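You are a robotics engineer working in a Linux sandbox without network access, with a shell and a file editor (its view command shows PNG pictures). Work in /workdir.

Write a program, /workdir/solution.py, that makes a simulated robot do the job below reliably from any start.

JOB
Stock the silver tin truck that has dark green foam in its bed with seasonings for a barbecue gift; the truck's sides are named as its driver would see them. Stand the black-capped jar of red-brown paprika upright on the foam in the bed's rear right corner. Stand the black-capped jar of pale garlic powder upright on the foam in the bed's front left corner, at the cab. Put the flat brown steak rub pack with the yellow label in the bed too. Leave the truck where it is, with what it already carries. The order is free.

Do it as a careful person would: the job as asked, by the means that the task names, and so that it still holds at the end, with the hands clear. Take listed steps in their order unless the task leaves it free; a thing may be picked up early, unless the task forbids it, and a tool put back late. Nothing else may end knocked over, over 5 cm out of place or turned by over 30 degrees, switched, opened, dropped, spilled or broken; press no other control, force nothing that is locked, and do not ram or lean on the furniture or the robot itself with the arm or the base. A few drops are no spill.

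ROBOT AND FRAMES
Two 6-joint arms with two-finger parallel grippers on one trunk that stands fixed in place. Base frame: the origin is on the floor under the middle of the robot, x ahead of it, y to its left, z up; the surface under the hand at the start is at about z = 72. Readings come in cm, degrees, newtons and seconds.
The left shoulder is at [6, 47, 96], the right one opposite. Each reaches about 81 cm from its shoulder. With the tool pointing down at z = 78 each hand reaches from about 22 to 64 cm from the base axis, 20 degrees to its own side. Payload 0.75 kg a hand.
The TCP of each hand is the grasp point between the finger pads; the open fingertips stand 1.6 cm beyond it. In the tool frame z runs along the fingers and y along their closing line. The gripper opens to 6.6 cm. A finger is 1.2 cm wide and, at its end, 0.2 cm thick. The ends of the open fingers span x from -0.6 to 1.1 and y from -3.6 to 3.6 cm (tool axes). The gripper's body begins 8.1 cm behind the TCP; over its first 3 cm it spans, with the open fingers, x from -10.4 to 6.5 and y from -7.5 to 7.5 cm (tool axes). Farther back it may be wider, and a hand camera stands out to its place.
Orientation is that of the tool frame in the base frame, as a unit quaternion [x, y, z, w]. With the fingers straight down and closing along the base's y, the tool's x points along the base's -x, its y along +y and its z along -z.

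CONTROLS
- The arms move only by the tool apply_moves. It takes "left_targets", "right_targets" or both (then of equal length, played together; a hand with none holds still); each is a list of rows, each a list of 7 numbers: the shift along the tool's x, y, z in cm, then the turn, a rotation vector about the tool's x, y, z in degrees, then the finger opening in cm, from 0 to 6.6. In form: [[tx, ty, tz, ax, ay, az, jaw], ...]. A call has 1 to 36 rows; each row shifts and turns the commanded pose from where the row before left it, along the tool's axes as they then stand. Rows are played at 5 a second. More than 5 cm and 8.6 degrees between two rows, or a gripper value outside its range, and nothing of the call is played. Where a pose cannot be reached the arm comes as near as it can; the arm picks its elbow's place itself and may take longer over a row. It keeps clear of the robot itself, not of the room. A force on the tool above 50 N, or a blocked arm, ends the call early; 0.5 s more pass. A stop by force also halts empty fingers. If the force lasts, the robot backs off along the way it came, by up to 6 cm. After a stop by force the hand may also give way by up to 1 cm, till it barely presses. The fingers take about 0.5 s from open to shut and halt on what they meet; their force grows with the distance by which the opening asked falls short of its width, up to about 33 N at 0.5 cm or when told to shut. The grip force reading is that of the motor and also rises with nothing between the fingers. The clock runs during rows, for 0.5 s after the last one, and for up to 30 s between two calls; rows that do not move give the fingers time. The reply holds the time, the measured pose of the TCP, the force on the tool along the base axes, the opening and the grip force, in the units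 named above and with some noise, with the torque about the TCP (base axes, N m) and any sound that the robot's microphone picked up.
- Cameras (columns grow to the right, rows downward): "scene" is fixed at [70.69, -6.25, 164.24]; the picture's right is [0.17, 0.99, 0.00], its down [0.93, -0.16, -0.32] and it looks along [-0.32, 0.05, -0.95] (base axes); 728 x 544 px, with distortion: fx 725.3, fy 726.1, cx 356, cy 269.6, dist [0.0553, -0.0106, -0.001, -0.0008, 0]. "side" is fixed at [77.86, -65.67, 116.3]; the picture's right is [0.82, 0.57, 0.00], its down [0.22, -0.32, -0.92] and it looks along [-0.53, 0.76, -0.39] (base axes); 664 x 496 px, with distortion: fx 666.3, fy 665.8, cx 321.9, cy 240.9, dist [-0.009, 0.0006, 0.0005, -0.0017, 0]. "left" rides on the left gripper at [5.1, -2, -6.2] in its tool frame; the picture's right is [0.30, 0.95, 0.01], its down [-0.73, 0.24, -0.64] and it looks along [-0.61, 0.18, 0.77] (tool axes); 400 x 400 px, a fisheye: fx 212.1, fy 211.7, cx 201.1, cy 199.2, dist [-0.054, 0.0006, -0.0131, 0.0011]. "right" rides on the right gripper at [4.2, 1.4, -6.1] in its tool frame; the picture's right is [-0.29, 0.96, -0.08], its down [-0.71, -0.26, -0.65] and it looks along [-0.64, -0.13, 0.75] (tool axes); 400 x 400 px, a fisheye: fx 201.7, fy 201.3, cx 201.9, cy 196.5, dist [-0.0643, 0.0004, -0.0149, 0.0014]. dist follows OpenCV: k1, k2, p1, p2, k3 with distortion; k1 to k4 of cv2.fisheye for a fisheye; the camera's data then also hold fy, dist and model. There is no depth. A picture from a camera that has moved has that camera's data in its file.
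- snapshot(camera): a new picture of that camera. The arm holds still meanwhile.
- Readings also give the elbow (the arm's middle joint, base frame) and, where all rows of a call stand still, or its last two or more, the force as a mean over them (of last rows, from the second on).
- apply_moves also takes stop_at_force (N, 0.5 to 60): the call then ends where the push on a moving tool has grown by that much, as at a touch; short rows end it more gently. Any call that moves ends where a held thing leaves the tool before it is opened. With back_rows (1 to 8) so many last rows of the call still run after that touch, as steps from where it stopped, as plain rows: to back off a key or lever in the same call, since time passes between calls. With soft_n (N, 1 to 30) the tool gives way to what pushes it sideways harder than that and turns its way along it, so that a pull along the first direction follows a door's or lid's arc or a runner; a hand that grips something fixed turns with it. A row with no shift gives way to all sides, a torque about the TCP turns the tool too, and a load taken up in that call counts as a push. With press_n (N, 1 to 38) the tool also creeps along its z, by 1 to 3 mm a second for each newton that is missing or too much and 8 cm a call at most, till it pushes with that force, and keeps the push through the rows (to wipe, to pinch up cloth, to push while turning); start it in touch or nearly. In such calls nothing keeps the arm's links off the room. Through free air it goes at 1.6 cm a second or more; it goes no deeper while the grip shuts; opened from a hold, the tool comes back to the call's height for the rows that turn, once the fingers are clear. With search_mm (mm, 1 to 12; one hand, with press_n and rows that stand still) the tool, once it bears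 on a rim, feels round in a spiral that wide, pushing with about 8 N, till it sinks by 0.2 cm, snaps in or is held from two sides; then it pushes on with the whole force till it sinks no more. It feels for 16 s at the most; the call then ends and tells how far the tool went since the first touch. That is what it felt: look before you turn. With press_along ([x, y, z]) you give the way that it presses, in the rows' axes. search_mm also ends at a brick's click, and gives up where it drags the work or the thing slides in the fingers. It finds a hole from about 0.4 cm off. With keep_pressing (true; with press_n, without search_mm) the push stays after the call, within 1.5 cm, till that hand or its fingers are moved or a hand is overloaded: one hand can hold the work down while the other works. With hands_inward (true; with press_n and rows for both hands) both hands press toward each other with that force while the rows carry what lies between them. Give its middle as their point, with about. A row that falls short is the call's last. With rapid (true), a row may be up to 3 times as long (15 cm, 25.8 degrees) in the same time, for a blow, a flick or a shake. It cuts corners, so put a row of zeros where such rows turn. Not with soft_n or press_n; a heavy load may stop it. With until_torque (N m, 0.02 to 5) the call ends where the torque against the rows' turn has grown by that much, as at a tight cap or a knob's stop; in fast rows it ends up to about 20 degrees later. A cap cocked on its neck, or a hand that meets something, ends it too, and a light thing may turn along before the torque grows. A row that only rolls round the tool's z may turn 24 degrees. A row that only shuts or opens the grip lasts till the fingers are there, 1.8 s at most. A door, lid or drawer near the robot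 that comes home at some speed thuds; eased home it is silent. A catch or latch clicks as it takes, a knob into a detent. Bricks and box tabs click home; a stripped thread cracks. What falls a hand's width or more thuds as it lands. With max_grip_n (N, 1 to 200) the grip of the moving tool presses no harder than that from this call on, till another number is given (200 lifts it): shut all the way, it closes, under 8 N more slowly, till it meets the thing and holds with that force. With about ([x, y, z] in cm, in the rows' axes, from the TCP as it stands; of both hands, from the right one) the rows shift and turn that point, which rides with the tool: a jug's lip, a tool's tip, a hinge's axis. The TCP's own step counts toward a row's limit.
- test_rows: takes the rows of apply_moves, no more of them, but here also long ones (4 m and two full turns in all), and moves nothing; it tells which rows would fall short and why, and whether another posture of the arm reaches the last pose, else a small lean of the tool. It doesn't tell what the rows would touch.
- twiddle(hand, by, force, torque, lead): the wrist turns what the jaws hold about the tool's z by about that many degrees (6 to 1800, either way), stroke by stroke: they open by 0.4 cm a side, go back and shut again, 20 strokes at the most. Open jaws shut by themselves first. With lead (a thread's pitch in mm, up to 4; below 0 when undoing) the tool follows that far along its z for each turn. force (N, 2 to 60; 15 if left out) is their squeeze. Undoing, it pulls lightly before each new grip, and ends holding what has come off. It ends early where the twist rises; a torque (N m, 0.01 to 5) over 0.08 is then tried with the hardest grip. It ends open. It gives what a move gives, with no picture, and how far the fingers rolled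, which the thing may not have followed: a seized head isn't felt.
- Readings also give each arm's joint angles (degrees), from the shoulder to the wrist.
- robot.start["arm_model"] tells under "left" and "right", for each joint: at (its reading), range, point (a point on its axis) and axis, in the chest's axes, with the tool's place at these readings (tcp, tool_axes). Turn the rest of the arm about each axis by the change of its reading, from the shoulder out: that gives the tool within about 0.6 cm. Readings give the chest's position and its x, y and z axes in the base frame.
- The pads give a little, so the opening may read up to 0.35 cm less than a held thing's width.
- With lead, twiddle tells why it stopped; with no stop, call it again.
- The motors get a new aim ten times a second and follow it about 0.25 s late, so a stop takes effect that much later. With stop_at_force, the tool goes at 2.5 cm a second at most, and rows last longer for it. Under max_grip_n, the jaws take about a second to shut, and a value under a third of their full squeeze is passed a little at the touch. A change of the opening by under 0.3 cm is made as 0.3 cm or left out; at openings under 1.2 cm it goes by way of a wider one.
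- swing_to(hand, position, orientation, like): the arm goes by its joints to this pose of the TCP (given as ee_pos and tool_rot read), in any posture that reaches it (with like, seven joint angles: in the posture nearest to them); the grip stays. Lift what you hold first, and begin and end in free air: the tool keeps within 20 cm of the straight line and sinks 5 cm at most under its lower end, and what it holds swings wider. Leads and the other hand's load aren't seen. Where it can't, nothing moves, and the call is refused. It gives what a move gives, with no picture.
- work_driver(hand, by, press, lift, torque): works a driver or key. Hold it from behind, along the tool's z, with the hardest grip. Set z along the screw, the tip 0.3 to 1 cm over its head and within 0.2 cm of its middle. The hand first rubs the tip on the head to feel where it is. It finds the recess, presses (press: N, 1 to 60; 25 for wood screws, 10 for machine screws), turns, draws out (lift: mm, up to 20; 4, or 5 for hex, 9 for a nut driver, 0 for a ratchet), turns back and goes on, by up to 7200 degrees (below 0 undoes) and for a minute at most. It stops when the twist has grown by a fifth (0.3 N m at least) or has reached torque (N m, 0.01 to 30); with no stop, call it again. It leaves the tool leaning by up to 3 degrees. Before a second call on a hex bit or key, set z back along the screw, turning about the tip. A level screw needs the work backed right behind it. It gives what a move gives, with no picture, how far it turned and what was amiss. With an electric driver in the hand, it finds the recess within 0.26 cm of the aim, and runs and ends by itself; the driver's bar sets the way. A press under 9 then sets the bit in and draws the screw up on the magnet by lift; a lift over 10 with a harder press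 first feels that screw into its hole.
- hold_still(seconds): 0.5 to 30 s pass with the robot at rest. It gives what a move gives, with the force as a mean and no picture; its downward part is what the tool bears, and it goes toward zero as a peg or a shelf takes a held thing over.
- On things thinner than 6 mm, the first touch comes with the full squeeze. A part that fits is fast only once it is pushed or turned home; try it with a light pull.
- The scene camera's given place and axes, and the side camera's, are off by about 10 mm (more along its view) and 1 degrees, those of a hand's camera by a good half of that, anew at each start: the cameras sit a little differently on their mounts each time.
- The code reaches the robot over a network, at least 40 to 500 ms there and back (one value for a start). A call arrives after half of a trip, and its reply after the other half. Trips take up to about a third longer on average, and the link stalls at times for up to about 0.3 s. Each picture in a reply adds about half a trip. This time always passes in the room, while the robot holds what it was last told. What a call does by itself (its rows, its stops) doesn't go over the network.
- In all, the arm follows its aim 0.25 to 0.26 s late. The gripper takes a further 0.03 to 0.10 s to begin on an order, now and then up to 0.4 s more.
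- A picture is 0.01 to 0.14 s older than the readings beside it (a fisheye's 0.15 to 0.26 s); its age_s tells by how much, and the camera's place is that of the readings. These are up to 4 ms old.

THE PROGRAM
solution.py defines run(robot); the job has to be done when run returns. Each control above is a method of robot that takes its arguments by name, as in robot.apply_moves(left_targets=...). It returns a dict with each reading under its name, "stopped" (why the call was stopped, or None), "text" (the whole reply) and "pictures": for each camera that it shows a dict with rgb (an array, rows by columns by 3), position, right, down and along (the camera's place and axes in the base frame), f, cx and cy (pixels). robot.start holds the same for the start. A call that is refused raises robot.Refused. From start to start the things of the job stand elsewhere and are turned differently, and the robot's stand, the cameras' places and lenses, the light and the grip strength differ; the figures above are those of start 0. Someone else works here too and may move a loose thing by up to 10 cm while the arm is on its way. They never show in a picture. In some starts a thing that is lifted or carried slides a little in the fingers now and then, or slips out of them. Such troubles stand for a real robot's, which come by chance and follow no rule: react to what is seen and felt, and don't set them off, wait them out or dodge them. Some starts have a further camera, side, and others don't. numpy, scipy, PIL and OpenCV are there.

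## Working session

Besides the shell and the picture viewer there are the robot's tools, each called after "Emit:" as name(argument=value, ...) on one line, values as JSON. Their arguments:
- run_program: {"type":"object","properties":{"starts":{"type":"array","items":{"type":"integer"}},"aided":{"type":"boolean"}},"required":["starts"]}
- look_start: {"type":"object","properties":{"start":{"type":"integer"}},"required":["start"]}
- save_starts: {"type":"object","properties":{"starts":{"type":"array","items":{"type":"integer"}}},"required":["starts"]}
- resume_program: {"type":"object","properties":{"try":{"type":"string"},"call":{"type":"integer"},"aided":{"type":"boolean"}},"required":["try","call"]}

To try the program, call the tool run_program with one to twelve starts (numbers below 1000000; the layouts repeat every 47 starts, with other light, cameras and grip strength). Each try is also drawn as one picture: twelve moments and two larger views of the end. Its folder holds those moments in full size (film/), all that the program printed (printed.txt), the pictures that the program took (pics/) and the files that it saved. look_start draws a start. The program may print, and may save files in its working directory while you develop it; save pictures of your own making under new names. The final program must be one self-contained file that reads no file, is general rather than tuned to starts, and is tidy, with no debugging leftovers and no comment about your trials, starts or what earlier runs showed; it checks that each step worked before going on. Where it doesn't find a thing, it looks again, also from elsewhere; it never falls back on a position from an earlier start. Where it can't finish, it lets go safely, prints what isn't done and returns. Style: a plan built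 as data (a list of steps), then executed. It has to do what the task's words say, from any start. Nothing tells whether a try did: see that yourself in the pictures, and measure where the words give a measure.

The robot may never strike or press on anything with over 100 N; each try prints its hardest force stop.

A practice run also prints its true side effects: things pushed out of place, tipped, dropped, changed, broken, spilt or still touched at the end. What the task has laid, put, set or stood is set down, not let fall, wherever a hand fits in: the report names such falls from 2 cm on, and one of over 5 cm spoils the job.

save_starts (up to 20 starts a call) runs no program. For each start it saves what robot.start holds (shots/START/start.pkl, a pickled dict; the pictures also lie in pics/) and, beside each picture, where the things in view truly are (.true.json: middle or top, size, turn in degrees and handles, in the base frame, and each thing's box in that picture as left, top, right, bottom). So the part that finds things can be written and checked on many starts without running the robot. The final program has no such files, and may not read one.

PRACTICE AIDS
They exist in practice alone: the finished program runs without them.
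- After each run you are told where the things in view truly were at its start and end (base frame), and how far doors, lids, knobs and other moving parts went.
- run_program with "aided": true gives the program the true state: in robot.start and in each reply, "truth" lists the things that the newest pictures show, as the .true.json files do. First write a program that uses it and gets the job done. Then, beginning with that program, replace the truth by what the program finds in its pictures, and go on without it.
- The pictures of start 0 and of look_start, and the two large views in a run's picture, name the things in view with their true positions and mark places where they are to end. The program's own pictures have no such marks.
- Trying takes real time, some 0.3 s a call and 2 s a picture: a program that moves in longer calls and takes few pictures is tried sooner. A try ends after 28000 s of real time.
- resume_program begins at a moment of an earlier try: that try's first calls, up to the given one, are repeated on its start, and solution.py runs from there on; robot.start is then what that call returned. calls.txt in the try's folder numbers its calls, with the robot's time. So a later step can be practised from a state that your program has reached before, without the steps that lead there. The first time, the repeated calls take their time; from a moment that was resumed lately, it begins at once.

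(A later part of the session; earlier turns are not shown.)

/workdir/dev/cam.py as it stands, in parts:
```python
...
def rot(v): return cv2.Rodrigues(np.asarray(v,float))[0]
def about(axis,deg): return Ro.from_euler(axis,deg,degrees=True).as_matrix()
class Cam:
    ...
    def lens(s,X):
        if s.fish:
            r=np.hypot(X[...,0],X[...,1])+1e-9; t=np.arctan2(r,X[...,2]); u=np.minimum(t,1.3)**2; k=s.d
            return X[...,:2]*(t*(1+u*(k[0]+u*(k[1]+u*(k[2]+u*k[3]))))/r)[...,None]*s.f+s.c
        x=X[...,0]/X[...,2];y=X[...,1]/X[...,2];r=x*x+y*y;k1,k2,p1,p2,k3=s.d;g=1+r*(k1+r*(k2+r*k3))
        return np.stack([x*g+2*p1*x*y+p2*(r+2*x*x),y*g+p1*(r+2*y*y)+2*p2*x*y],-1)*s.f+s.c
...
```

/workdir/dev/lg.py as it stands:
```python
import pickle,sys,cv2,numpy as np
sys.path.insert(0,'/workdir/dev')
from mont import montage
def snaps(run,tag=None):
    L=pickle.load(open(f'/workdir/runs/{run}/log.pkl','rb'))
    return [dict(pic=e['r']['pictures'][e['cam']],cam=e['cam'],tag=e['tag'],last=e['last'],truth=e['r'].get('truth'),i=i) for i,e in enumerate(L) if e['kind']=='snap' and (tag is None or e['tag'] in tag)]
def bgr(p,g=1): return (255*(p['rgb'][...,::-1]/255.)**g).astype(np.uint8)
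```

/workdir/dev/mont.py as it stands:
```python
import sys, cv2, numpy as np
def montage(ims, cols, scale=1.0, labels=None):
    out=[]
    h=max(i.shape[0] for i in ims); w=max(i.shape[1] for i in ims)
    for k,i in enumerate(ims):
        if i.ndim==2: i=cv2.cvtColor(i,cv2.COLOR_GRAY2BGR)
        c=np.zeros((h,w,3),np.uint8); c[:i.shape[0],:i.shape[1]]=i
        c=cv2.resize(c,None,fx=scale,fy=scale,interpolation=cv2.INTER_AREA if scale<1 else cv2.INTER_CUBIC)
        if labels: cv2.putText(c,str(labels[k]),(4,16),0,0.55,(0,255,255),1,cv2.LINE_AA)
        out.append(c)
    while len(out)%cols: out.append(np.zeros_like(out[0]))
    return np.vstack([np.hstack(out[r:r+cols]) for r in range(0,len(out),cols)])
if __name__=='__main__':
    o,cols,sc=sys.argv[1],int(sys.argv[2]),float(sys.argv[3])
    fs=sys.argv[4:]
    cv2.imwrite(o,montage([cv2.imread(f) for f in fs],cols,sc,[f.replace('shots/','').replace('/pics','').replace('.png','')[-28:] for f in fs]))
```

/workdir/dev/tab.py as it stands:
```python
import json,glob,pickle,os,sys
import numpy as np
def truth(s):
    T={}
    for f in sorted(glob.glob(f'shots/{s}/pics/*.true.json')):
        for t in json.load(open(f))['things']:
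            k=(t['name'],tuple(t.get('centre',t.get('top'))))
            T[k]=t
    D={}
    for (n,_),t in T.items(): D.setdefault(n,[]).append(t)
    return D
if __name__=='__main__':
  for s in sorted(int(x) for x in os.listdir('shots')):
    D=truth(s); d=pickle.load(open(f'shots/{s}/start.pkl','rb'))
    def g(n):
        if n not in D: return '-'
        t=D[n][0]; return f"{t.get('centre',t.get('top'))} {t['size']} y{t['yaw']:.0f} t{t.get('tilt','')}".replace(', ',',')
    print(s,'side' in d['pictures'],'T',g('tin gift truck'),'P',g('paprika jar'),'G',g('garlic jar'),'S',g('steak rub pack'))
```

View /workdir/view/m1.png

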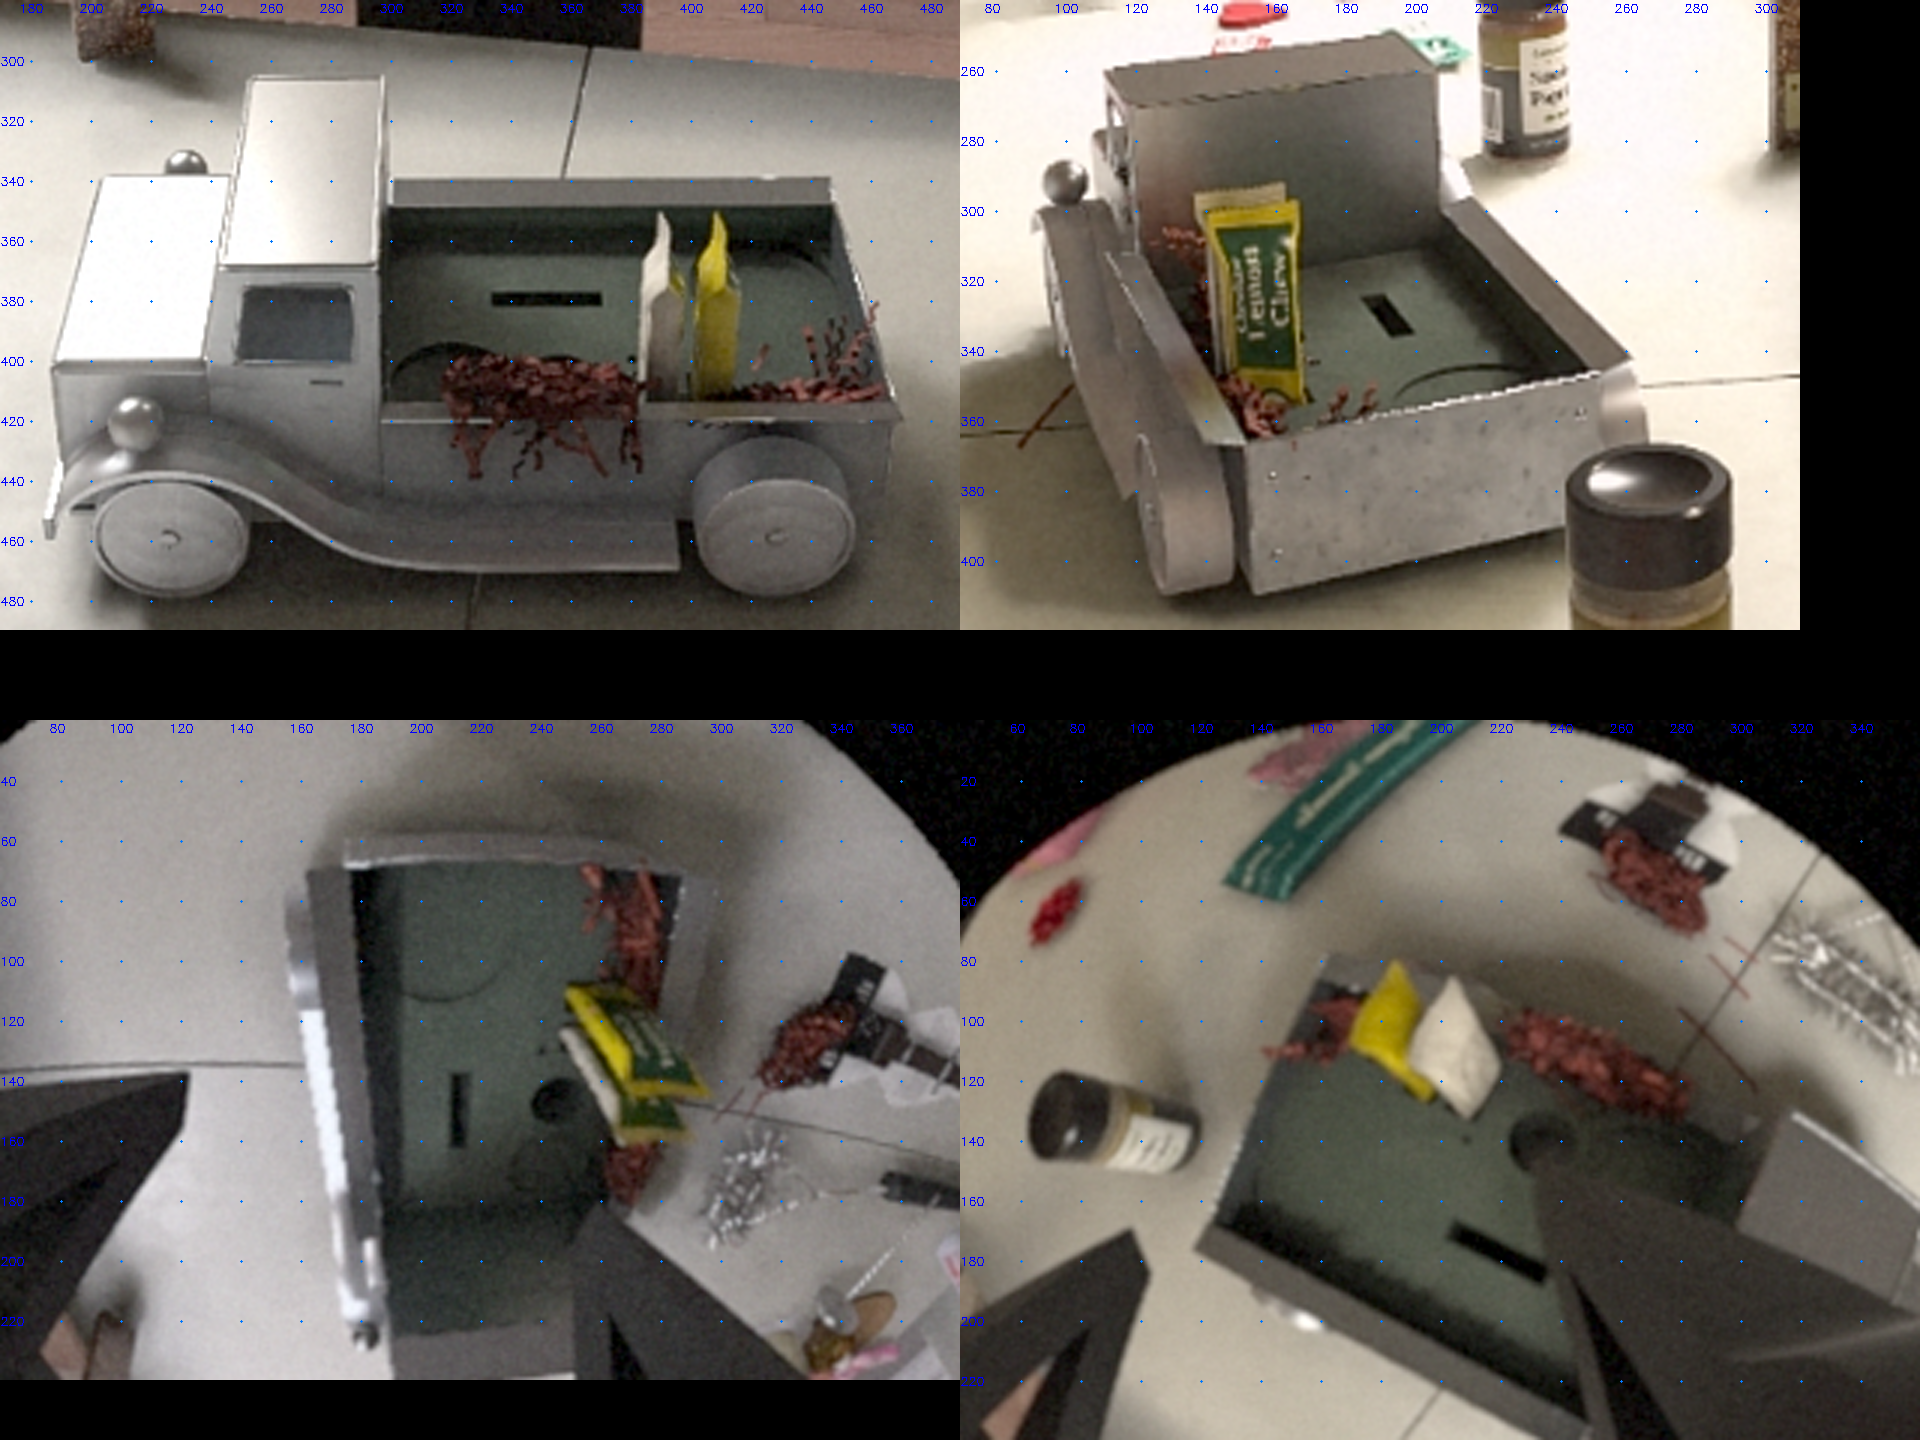

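```bash
cd /workdir; cat > dev/tm.py <<'E'
import sys; sys.path.insert(0,'/workdir/dev')
from cam import *
from lg import *
from tab import truth
P0=dict(wy=5.2,wz=1.5,oy=6.33,oz=1.9,xr=-7.9,xf=7.95,cx0=8.05,cx1=12.65,cy=5.25,cz=6.85,hx=17.9,hy=5.05,hz=3.8,s0=.59,s1=4.38,sy0=-2.14,sy1=-1.37,ox=2.25,oyy=2.33,orr=1.18,
  rx=-5.22,ry=-2.4,rr=2.72,fx=5.76,fy=2.63,fr=2.2,tz=1.5,bz=-3.3,fy0=5.1)
def truck_edges(m,step=.35):
    E=[]
    def line(a,b,dark=None,w=1):
        a,b=np.array(a,float),np.array(b,float); n=NN.setdefault(len(E),max(2,int(np.linalg.norm(b-a)/step))); t=(np.arange(n)+.5)[:,None]/n
        E.append((a+t*(b-a),np.tile((b-a)/np.linalg.norm(b-a),(n,1)),np.tile(dark if dark is not None else [0,0,0],(n,1)),np.full(n,w),np.full(n,len(E))))
    def ring(x,y,r,w=1):
        n=NN.setdefault(len(E),int(6.28*r/step)); a=np.arange(n)*2*np.pi/n; u=np.c_[np.cos(a),np.sin(a),0*a]
        E.append((u*r+[x,y,0],np.c_[-np.sin(a),np.cos(a),0*a],-u,np.full(n,w),np.full(n,len(E))))
    g=type('o',(),m)
    for s in(-1,1):
        line([g.xr,s*g.wy,g.wz],[g.xf,s*g.wy,g.wz],[0,-s,-.3])
        line([g.xr,s*g.oy,g.oz],[g.xf,s*g.oy,g.oz])
        line([g.xr,s*g.wy,g.wz],[g.xr,s*g.oy,g.oz]); line([g.xf,s*g.wy,g.wz],[g.xf,s*g.oy,g.oz])
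        line([g.cx0,s*g.cy,g.cz],[g.cx1,s*g.cy,g.cz])
        line([g.cx0,s*g.cy,g.wz+.3],[g.cx0,s*g.cy,g.cz])
        line([g.cx1+.3,s*g.hy,g.hz],[g.hx,s*g.hy,g.hz])
        line([g.xr,s*g.wy,g.bz],[g.xr,s*g.wy,g.wz])
    line([g.xr,-g.wy,g.tz],[g.xr,g.wy,g.tz],[1,0,0]); line([g.xr,-g.wy,g.bz],[g.xr,g.wy,g.bz])
    for x in(g.cx0,g.cx1): line([x,-g.cy,g.cz],[x,g.cy,g.cz])
    line([g.hx,-g.hy,g.hz],[g.hx,g.hy,g.hz])
    line([g.s0,g.sy0,0],[g.s1,g.sy0,0],[0,1,0],2); line([g.s0,g.sy1,0],[g.s1,g.sy1,0],[0,-1,0],2)
    line([g.s0,g.sy0,0],[g.s0,g.sy1,0],[1,0,0],3); line([g.s1,g.sy0,0],[g.s1,g.sy1,0],[-1,0,0],3)
    ring(g.ox,g.oyy,g.orr,1.5); ring(g.rx,g.ry,g.rr,.5); ring(g.fx,g.fy,g.fr)
    return [np.concatenate(x) for x in zip(*E)]
NN={}
BOX=np.array([[[8.2,-5.1,-3],[12.5,5.1,6.7]],[[12.5,-4.9,-3],[17.7,4.9,3.4]],[[-7.8,-5.1,-3.1],[8.2,5.1,-.1]],[[-7.9,-5.2,-1],[-7.85,5.2,1.4]],[[-7.8,5.2,-1],[7.9,5.25,1.4]],[[-7.8,-5.25,-1],[7.9,-5.2,1.4]],[[-7.8,5.6,1.55],[7.9,6.2,1.6]],[[-7.8,-6.2,1.55],[7.9,-5.6,1.6]],[[-3.5,2.1,0],[0,5.1,6.7]],[[-7.9,3.4,0],[6,6.3,2.6]]])
def visible(X,eye,boxes=BOX):
    d=eye-X; d/=np.linalg.norm(d,axis=1)[:,None]; d=np.where(abs(d)<1e-9,1e-9,d)
    t=(boxes[None]-X[:,None,None])/d[:,None,None]
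    lo=t.min(2).max(2); hi=t.max(2).min(2)
    return ~((hi>np.maximum(lo,.25))).any(1)
def prep(c):
    g=c.rgb.astype(np.float32).mean(2); c.L=np.log(cv2.GaussianBlur(g,(0,0),.8)+18)
    c.gx=cv2.Sobel(c.L,cv2.CV_32F,1,0)/8; c.gy=cv2.Sobel(c.L,cv2.CV_32F,0,1)/8
    c.ok=np.ones(g.shape,np.float32); c.ok[:3]=c.ok[-3:]=0; c.ok[:,:3]=c.ok[:,-3:]=0
    if c.fish:
        y,x=np.mgrid[:400,:400]; c.ok*=np.hypot(x-c.c[0],y-c.c[1])<192
    return c
def samp(I,uv):
    sh=uv.shape[:-1]; u=uv.reshape(sh[0],-1,2).astype(np.float32)
    return cv2.remap(I,u,None,cv2.INTER_LINEAR).reshape(sh+I.shape[2:])
def frame(c,X,T,D):
    u=c.lens(X); t=c.lens(X+.02*T)-u; t/=np.linalg.norm(t,axis=1)[:,None]+1e-12; n=t@[[0,1],[-1,0]]
    sg=np.sign(np.round(((c.lens(X+.02*D)-u)*n).sum(1),6)); n=np.where(sg[:,None]>0,-n,n)
    return u,t,n,sg!=0
def resp(c,uv,n,pol):
    g=samp(c.gx,uv)*n[...,0]+samp(c.gy,uv)*n[...,1]
    return np.where(pol,g,abs(g))*samp(c.ok,uv)
def search(c,u,t,n,pol,r):
    o=np.arange(-r-.5,r+.6,.5)
    g=resp(c,u[:,None,None]+o[None,:,None,None]*n[:,None,None]+np.array([-1.5,0,1.5])[None,None,:,None]*t[:,None,None],n[:,None,None],pol[:,None,None]).mean(2)
    pk=(g[:,1:-1]>=g[:,:-2])&(g[:,1:-1]>g[:,2:])&(g[:,1:-1]>.012)
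    sc=np.where(pk,np.sqrt(abs(g[:,1:-1]))*np.exp(-.5*(o[1:-1]/r)**2),0); k=sc.argmax(1)+1; i=np.arange(len(u))
    a,b,d=g[i,k-1],g[i,k],g[i,k+1]; off=o[k]+.25*(a-d)/np.minimum(a-2*b+d,-1e-6)
    w=np.where(sc.max(1)>0,np.clip(b/.07,0,1),0)
    return np.where(w>0,off,0),w
def tocam(x,R0,t0,X):
    return (X@rot(x[:3]).T+x[3:6])@R0.T+t0
def fit(c,R0,t0,m=P0,coarse=True,ang=8):
    X,T,D,W,G=truck_edges(m); v=visible(X,-R0.T@t0); X,T,D,W=X[v],T[v],D[v],W[v]
    if coarse:
        Xc=X@R0.T+t0; u,t,n,pol=frame(c,Xc,T@R0.T,D@R0.T); mid=t0/np.linalg.norm(t0); e1=np.cross(mid,[0,1,0]); e1/=np.linalg.norm(e1); e2=np.cross(mid,e1)
        st=2/c.f[0]; a=np.arange(-np.radians(ang),np.radians(ang),st)
        J=np.stack([(c.lens(Xc@rot(e*1e-3).T)-u)/1e-3 for e in(e1,e2,mid)]+[(c.lens(Xc+t0*1e-3)-u)/1e-3])
        H=np.stack(np.meshgrid(a,a,np.radians([-4,-2,0,2,4] if c.fish else [0]),[-.06,-.03,0,.03,.06] if c.fish else [0]),-1).reshape(-1,4)
        sc=np.concatenate([(np.sqrt(np.clip(resp(c,u+np.tensordot(h,J,1),n,pol),0,.1))*W).sum(1) for h in np.array_split(H,8)]); h=H[sc.argmax()]
        Q=rot(h[0]*e1+h[1]*e2+h[2]*mid); R0=Q@R0; t0=Q@t0*(1+h[3])
    for r in(5,4,3,2.5,2,2):
        u,t,n,pol=frame(c,X@R0.T+t0,T@R0.T,D@R0.T); off,w=search(c,u,t,n,pol,r)
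        J=np.stack([((c.lens(tocam(e*1e-4,R0,t0,X))-u)*n).sum(1)/1e-4 for e in np.eye(6)],1); x=np.zeros(6)
        for _ in range(6):
            ww=w*W/(1+((off-J@x)/(r*.3))**2)**2
            x=np.linalg.solve((J.T*ww)@J+np.diag([300]*3+[.3]*3),(J.T*ww)@off)
        t0=R0@x[3:]+t0; R0=R0@rot(x[:3])
    inn=samp(c.ok,u[:,None])[:,0]>.5
    return R0,t0,dict(v=v,tgt=u+off[:,None]*n,n=n,w=w*W,res=off-J@x,u=u,q=(w*(abs(off-J@x)<.8))[inn].mean() if inn.any() else 0)
def draw(c,R,t,m=P0,k=1):
    X,T,D,W,G=truck_edges(m); v=visible(X,-R.T@t); o=cv2.resize(bgr({'rgb':c.rgb},.7),None,fx=k,fy=k,interpolation=cv2.INTER_CUBIC)
    for p in c.lens(X[v]@R.T+t): cv2.circle(o,tuple(int(z) for z in np.round((p+.5)*k-.5)),1,(0,255,0),-1)
    return o
def truepose(s):
    D=truth(s); b=D['gift truck bed'][0]; g=D['garlic jar'][0]
    a=np.array(D["truck bed's front left corner"][0]['top'])-D["truck bed's rear right corner"][0]['top']
    yaw=np.clip(np.degrees(np.arctan2(a[1],a[0])-np.arctan2(5.03,10.98)),b['yaw']-.5,b['yaw']+.5)*.5+.5*b['yaw']
    sc=D['tin gift truck'][0]['size'][0]/27 if 'tin gift truck' in D else b['size'][0]/15.5
    return np.array(b['top']),about('z',yaw),sc
E
cat > dev/calib.py <<'E'
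from tm import *
from scipy.optimize import least_squares
np.set_printoptions(precision=2,suppress=True,linewidth=200)
V=[]
for s in(3,5,8):
    o,R,sc=truepose(s); S=snaps(f'004_start{s}')
    for h in('left','right'):
        ims=np.stack([cv2.GaussianBlur(e['pic']['rgb'].max(2),(0,0),1) for e in S if e['cam']==h and e['tag']!='fing'])
        mk=cv2.erode((np.percentile(ims,75,axis=0)>85).astype(np.uint8),np.ones((7,7)))
        for e in S:
            if e['cam']==h and e['tag']=='truck':
                c=prep(Cam(e['pic'])); c.ok*=mk|(np.mgrid[:400,:400][0]<120); V.append(dict(c=c,s=s,e=e,R=c.R.T@R,t=c.R.T@(o-c.p)/sc,n=h))
for s in range(34):
    o,R,sc=truepose(s); d=pickle.load(open(f'/workdir/shots/{s}/start.pkl','rb'))
    for n in('scene','side'):
        c=prep(Cam(d['pictures'][n])); V.append(dict(c=c,s=s,R=c.R.T@R,t=c.R.T@(o-c.p)/sc,n=n))
m=dict(P0); keys=list(m)
for v in V: v['R0'],v['t0']=v['R'],v['t']
for it in range(6):
    H=np.zeros((len(keys),)*2); g=np.zeros(len(keys))
    X=truck_edges(m)[0]; dX=[(truck_edges({**m,k:m[k]+1e-3})[0]) for k in keys]
    for v in V:
        co=it in(0,3)
        v['R'],v['t'],f=fit(v['c'],v['R0'] if co else v['R'],v['t0'] if co else v['t'],m,co,8 if v['c'].fish else 3); v['f']=f
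        if f['q']<.35: continue
        c=v['c'];Xv=X[f['v']]; u=c.lens(Xv@v['R'].T+v['t']); n=f['n']; r=((f['tgt']-u)*n).sum(1); w=f['w']/(1+(r/(1.5 if it<3 else .7))**2)**2
        A=np.stack([((c.lens(tocam(e*1e-4,v['R'],v['t'],Xv))-u)*n).sum(1)/1e-4 for e in np.eye(6)],1)
        B=np.stack([((c.lens(d[f['v']]@v['R'].T+v['t'])-u)*n).sum(1)/1e-3 for d in dX],1)
        K=np.linalg.solve((A.T*w)@A+1e-6*np.eye(6),(A.T*w)); B=B-A@K@B; r=r-A@K@r
        H+=(B.T*w)@B; g+=(B.T*w)@r
    pr=np.array([1e6 if k in('fx','rx') else 20 for k in keys])
    d=np.linalg.solve(H+np.diag(pr),g)
    m={k:m[k]+x for k,x in zip(keys,d)}
    print(it,np.mean([v['f']['q'] for v in V]))
print({k:round(float(x),2) for k,x in m.items()})
for n in('scene','side'): print(n,'range ratio',np.median([np.linalg.norm(v['t'])/np.linalg.norm(v['t0']) for v in V if v['n']==n and v['f']['q']>.4]))
pickle.dump((m,[{k:v[k] for k in v if k not in('c',)} for v in V if v['c'].fish]),open('/workdir/dev/calib.pkl','wb'))
k=[2,5,7,8,14,17,28,40,54,59,66,73]
cv2.imwrite('/workdir/view/m1.png',montage([draw(V[i]['c'],V[i]['R'],V[i]['t'],m,1.25)[:370] for i in k],4,1,['%d q%.2f'%(i,V[i]['f']['q']) for i in k]))
E
cd dev; time python3 calib.py
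```

```text
Traceback (most recent call last):
  File "/workdir/dev/calib.py", line 6, in <module>
    o,R,sc=truepose(s); S=snaps(f'004_start{s}')
           ~~~~~~~~^^^
  File "/workdir/dev/tm.py", line 88, in truepose
    D=truth(s); b=D['gift truck bed'][0]; g=D['garlic jar'][0]
                  ~^^^^^^^^^^^^^^^^^^
KeyError: 'gift truck bed'

real	0m1.155s
user	0m0.674s
sys	0m0.196s
```

View /workdir/view/m1.png

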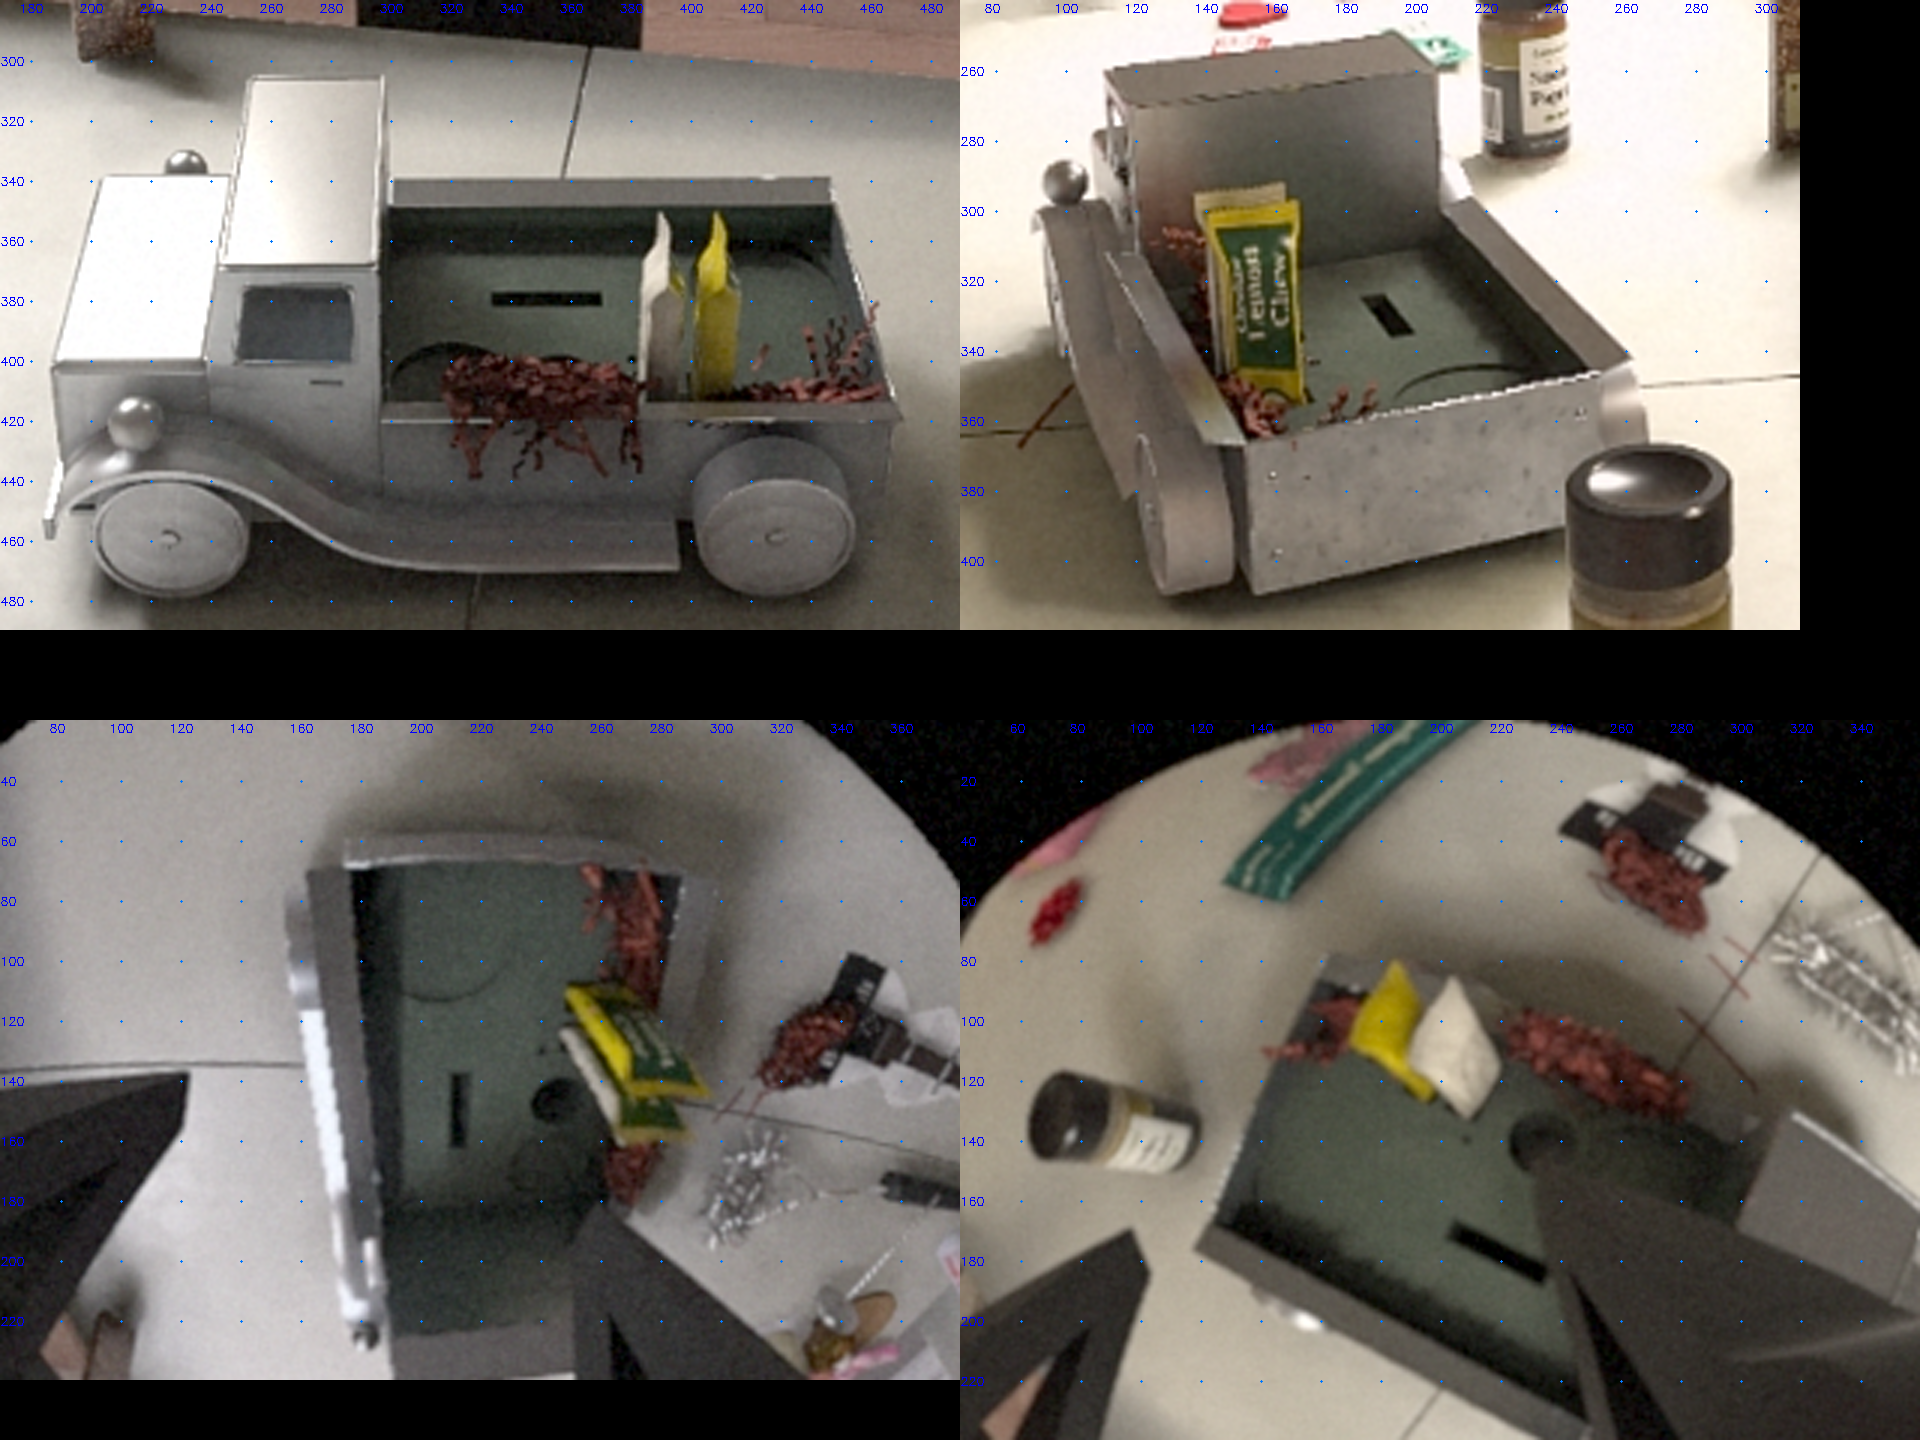

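```bash
cd /workdir/dev; sed -i "s#f'shots/{s}/pics#f'/workdir/shots/{s}/pics#" tab.py; time python3 calib.py
```

```text
0 0.6213788812103344
1 0.6682290020814776
2 0.6837230929112968
3 0.6868514446327505
4 0.6883572863061234
5 0.6895348403114876
{'wy': 5.15, 'wz': 1.36, 'oy': 6.34, 'oz': 1.76, 'xr': -7.85, 'xf': 7.89, 'cx0': 7.93, 'cx1': 12.64, 'cy': 5.23, 'cz': 6.72, 'hx': 17.82, 'hy': 5.04, 'hz': 3.6, 's0': 0.6, 's1': 4.35, 'sy0': -2.02, 'sy1': -1.29, 'ox': 2.2, 'oyy': 2.43, 'orr': 1.14, 'rx': -5.22, 'ry': -2.38, 'rr': 2.75, 'fx': 5.76, 'fy': 2.65, 'fr': 2.04, 'tz': 1.46, 'bz': -3.43, 'fy0': 5.1}
scene range ratio 0.9829657439699845
side range ratio 0.9844327058029909
real	1m2.125s
user	1m53.356s
sys	0m6.093s
```

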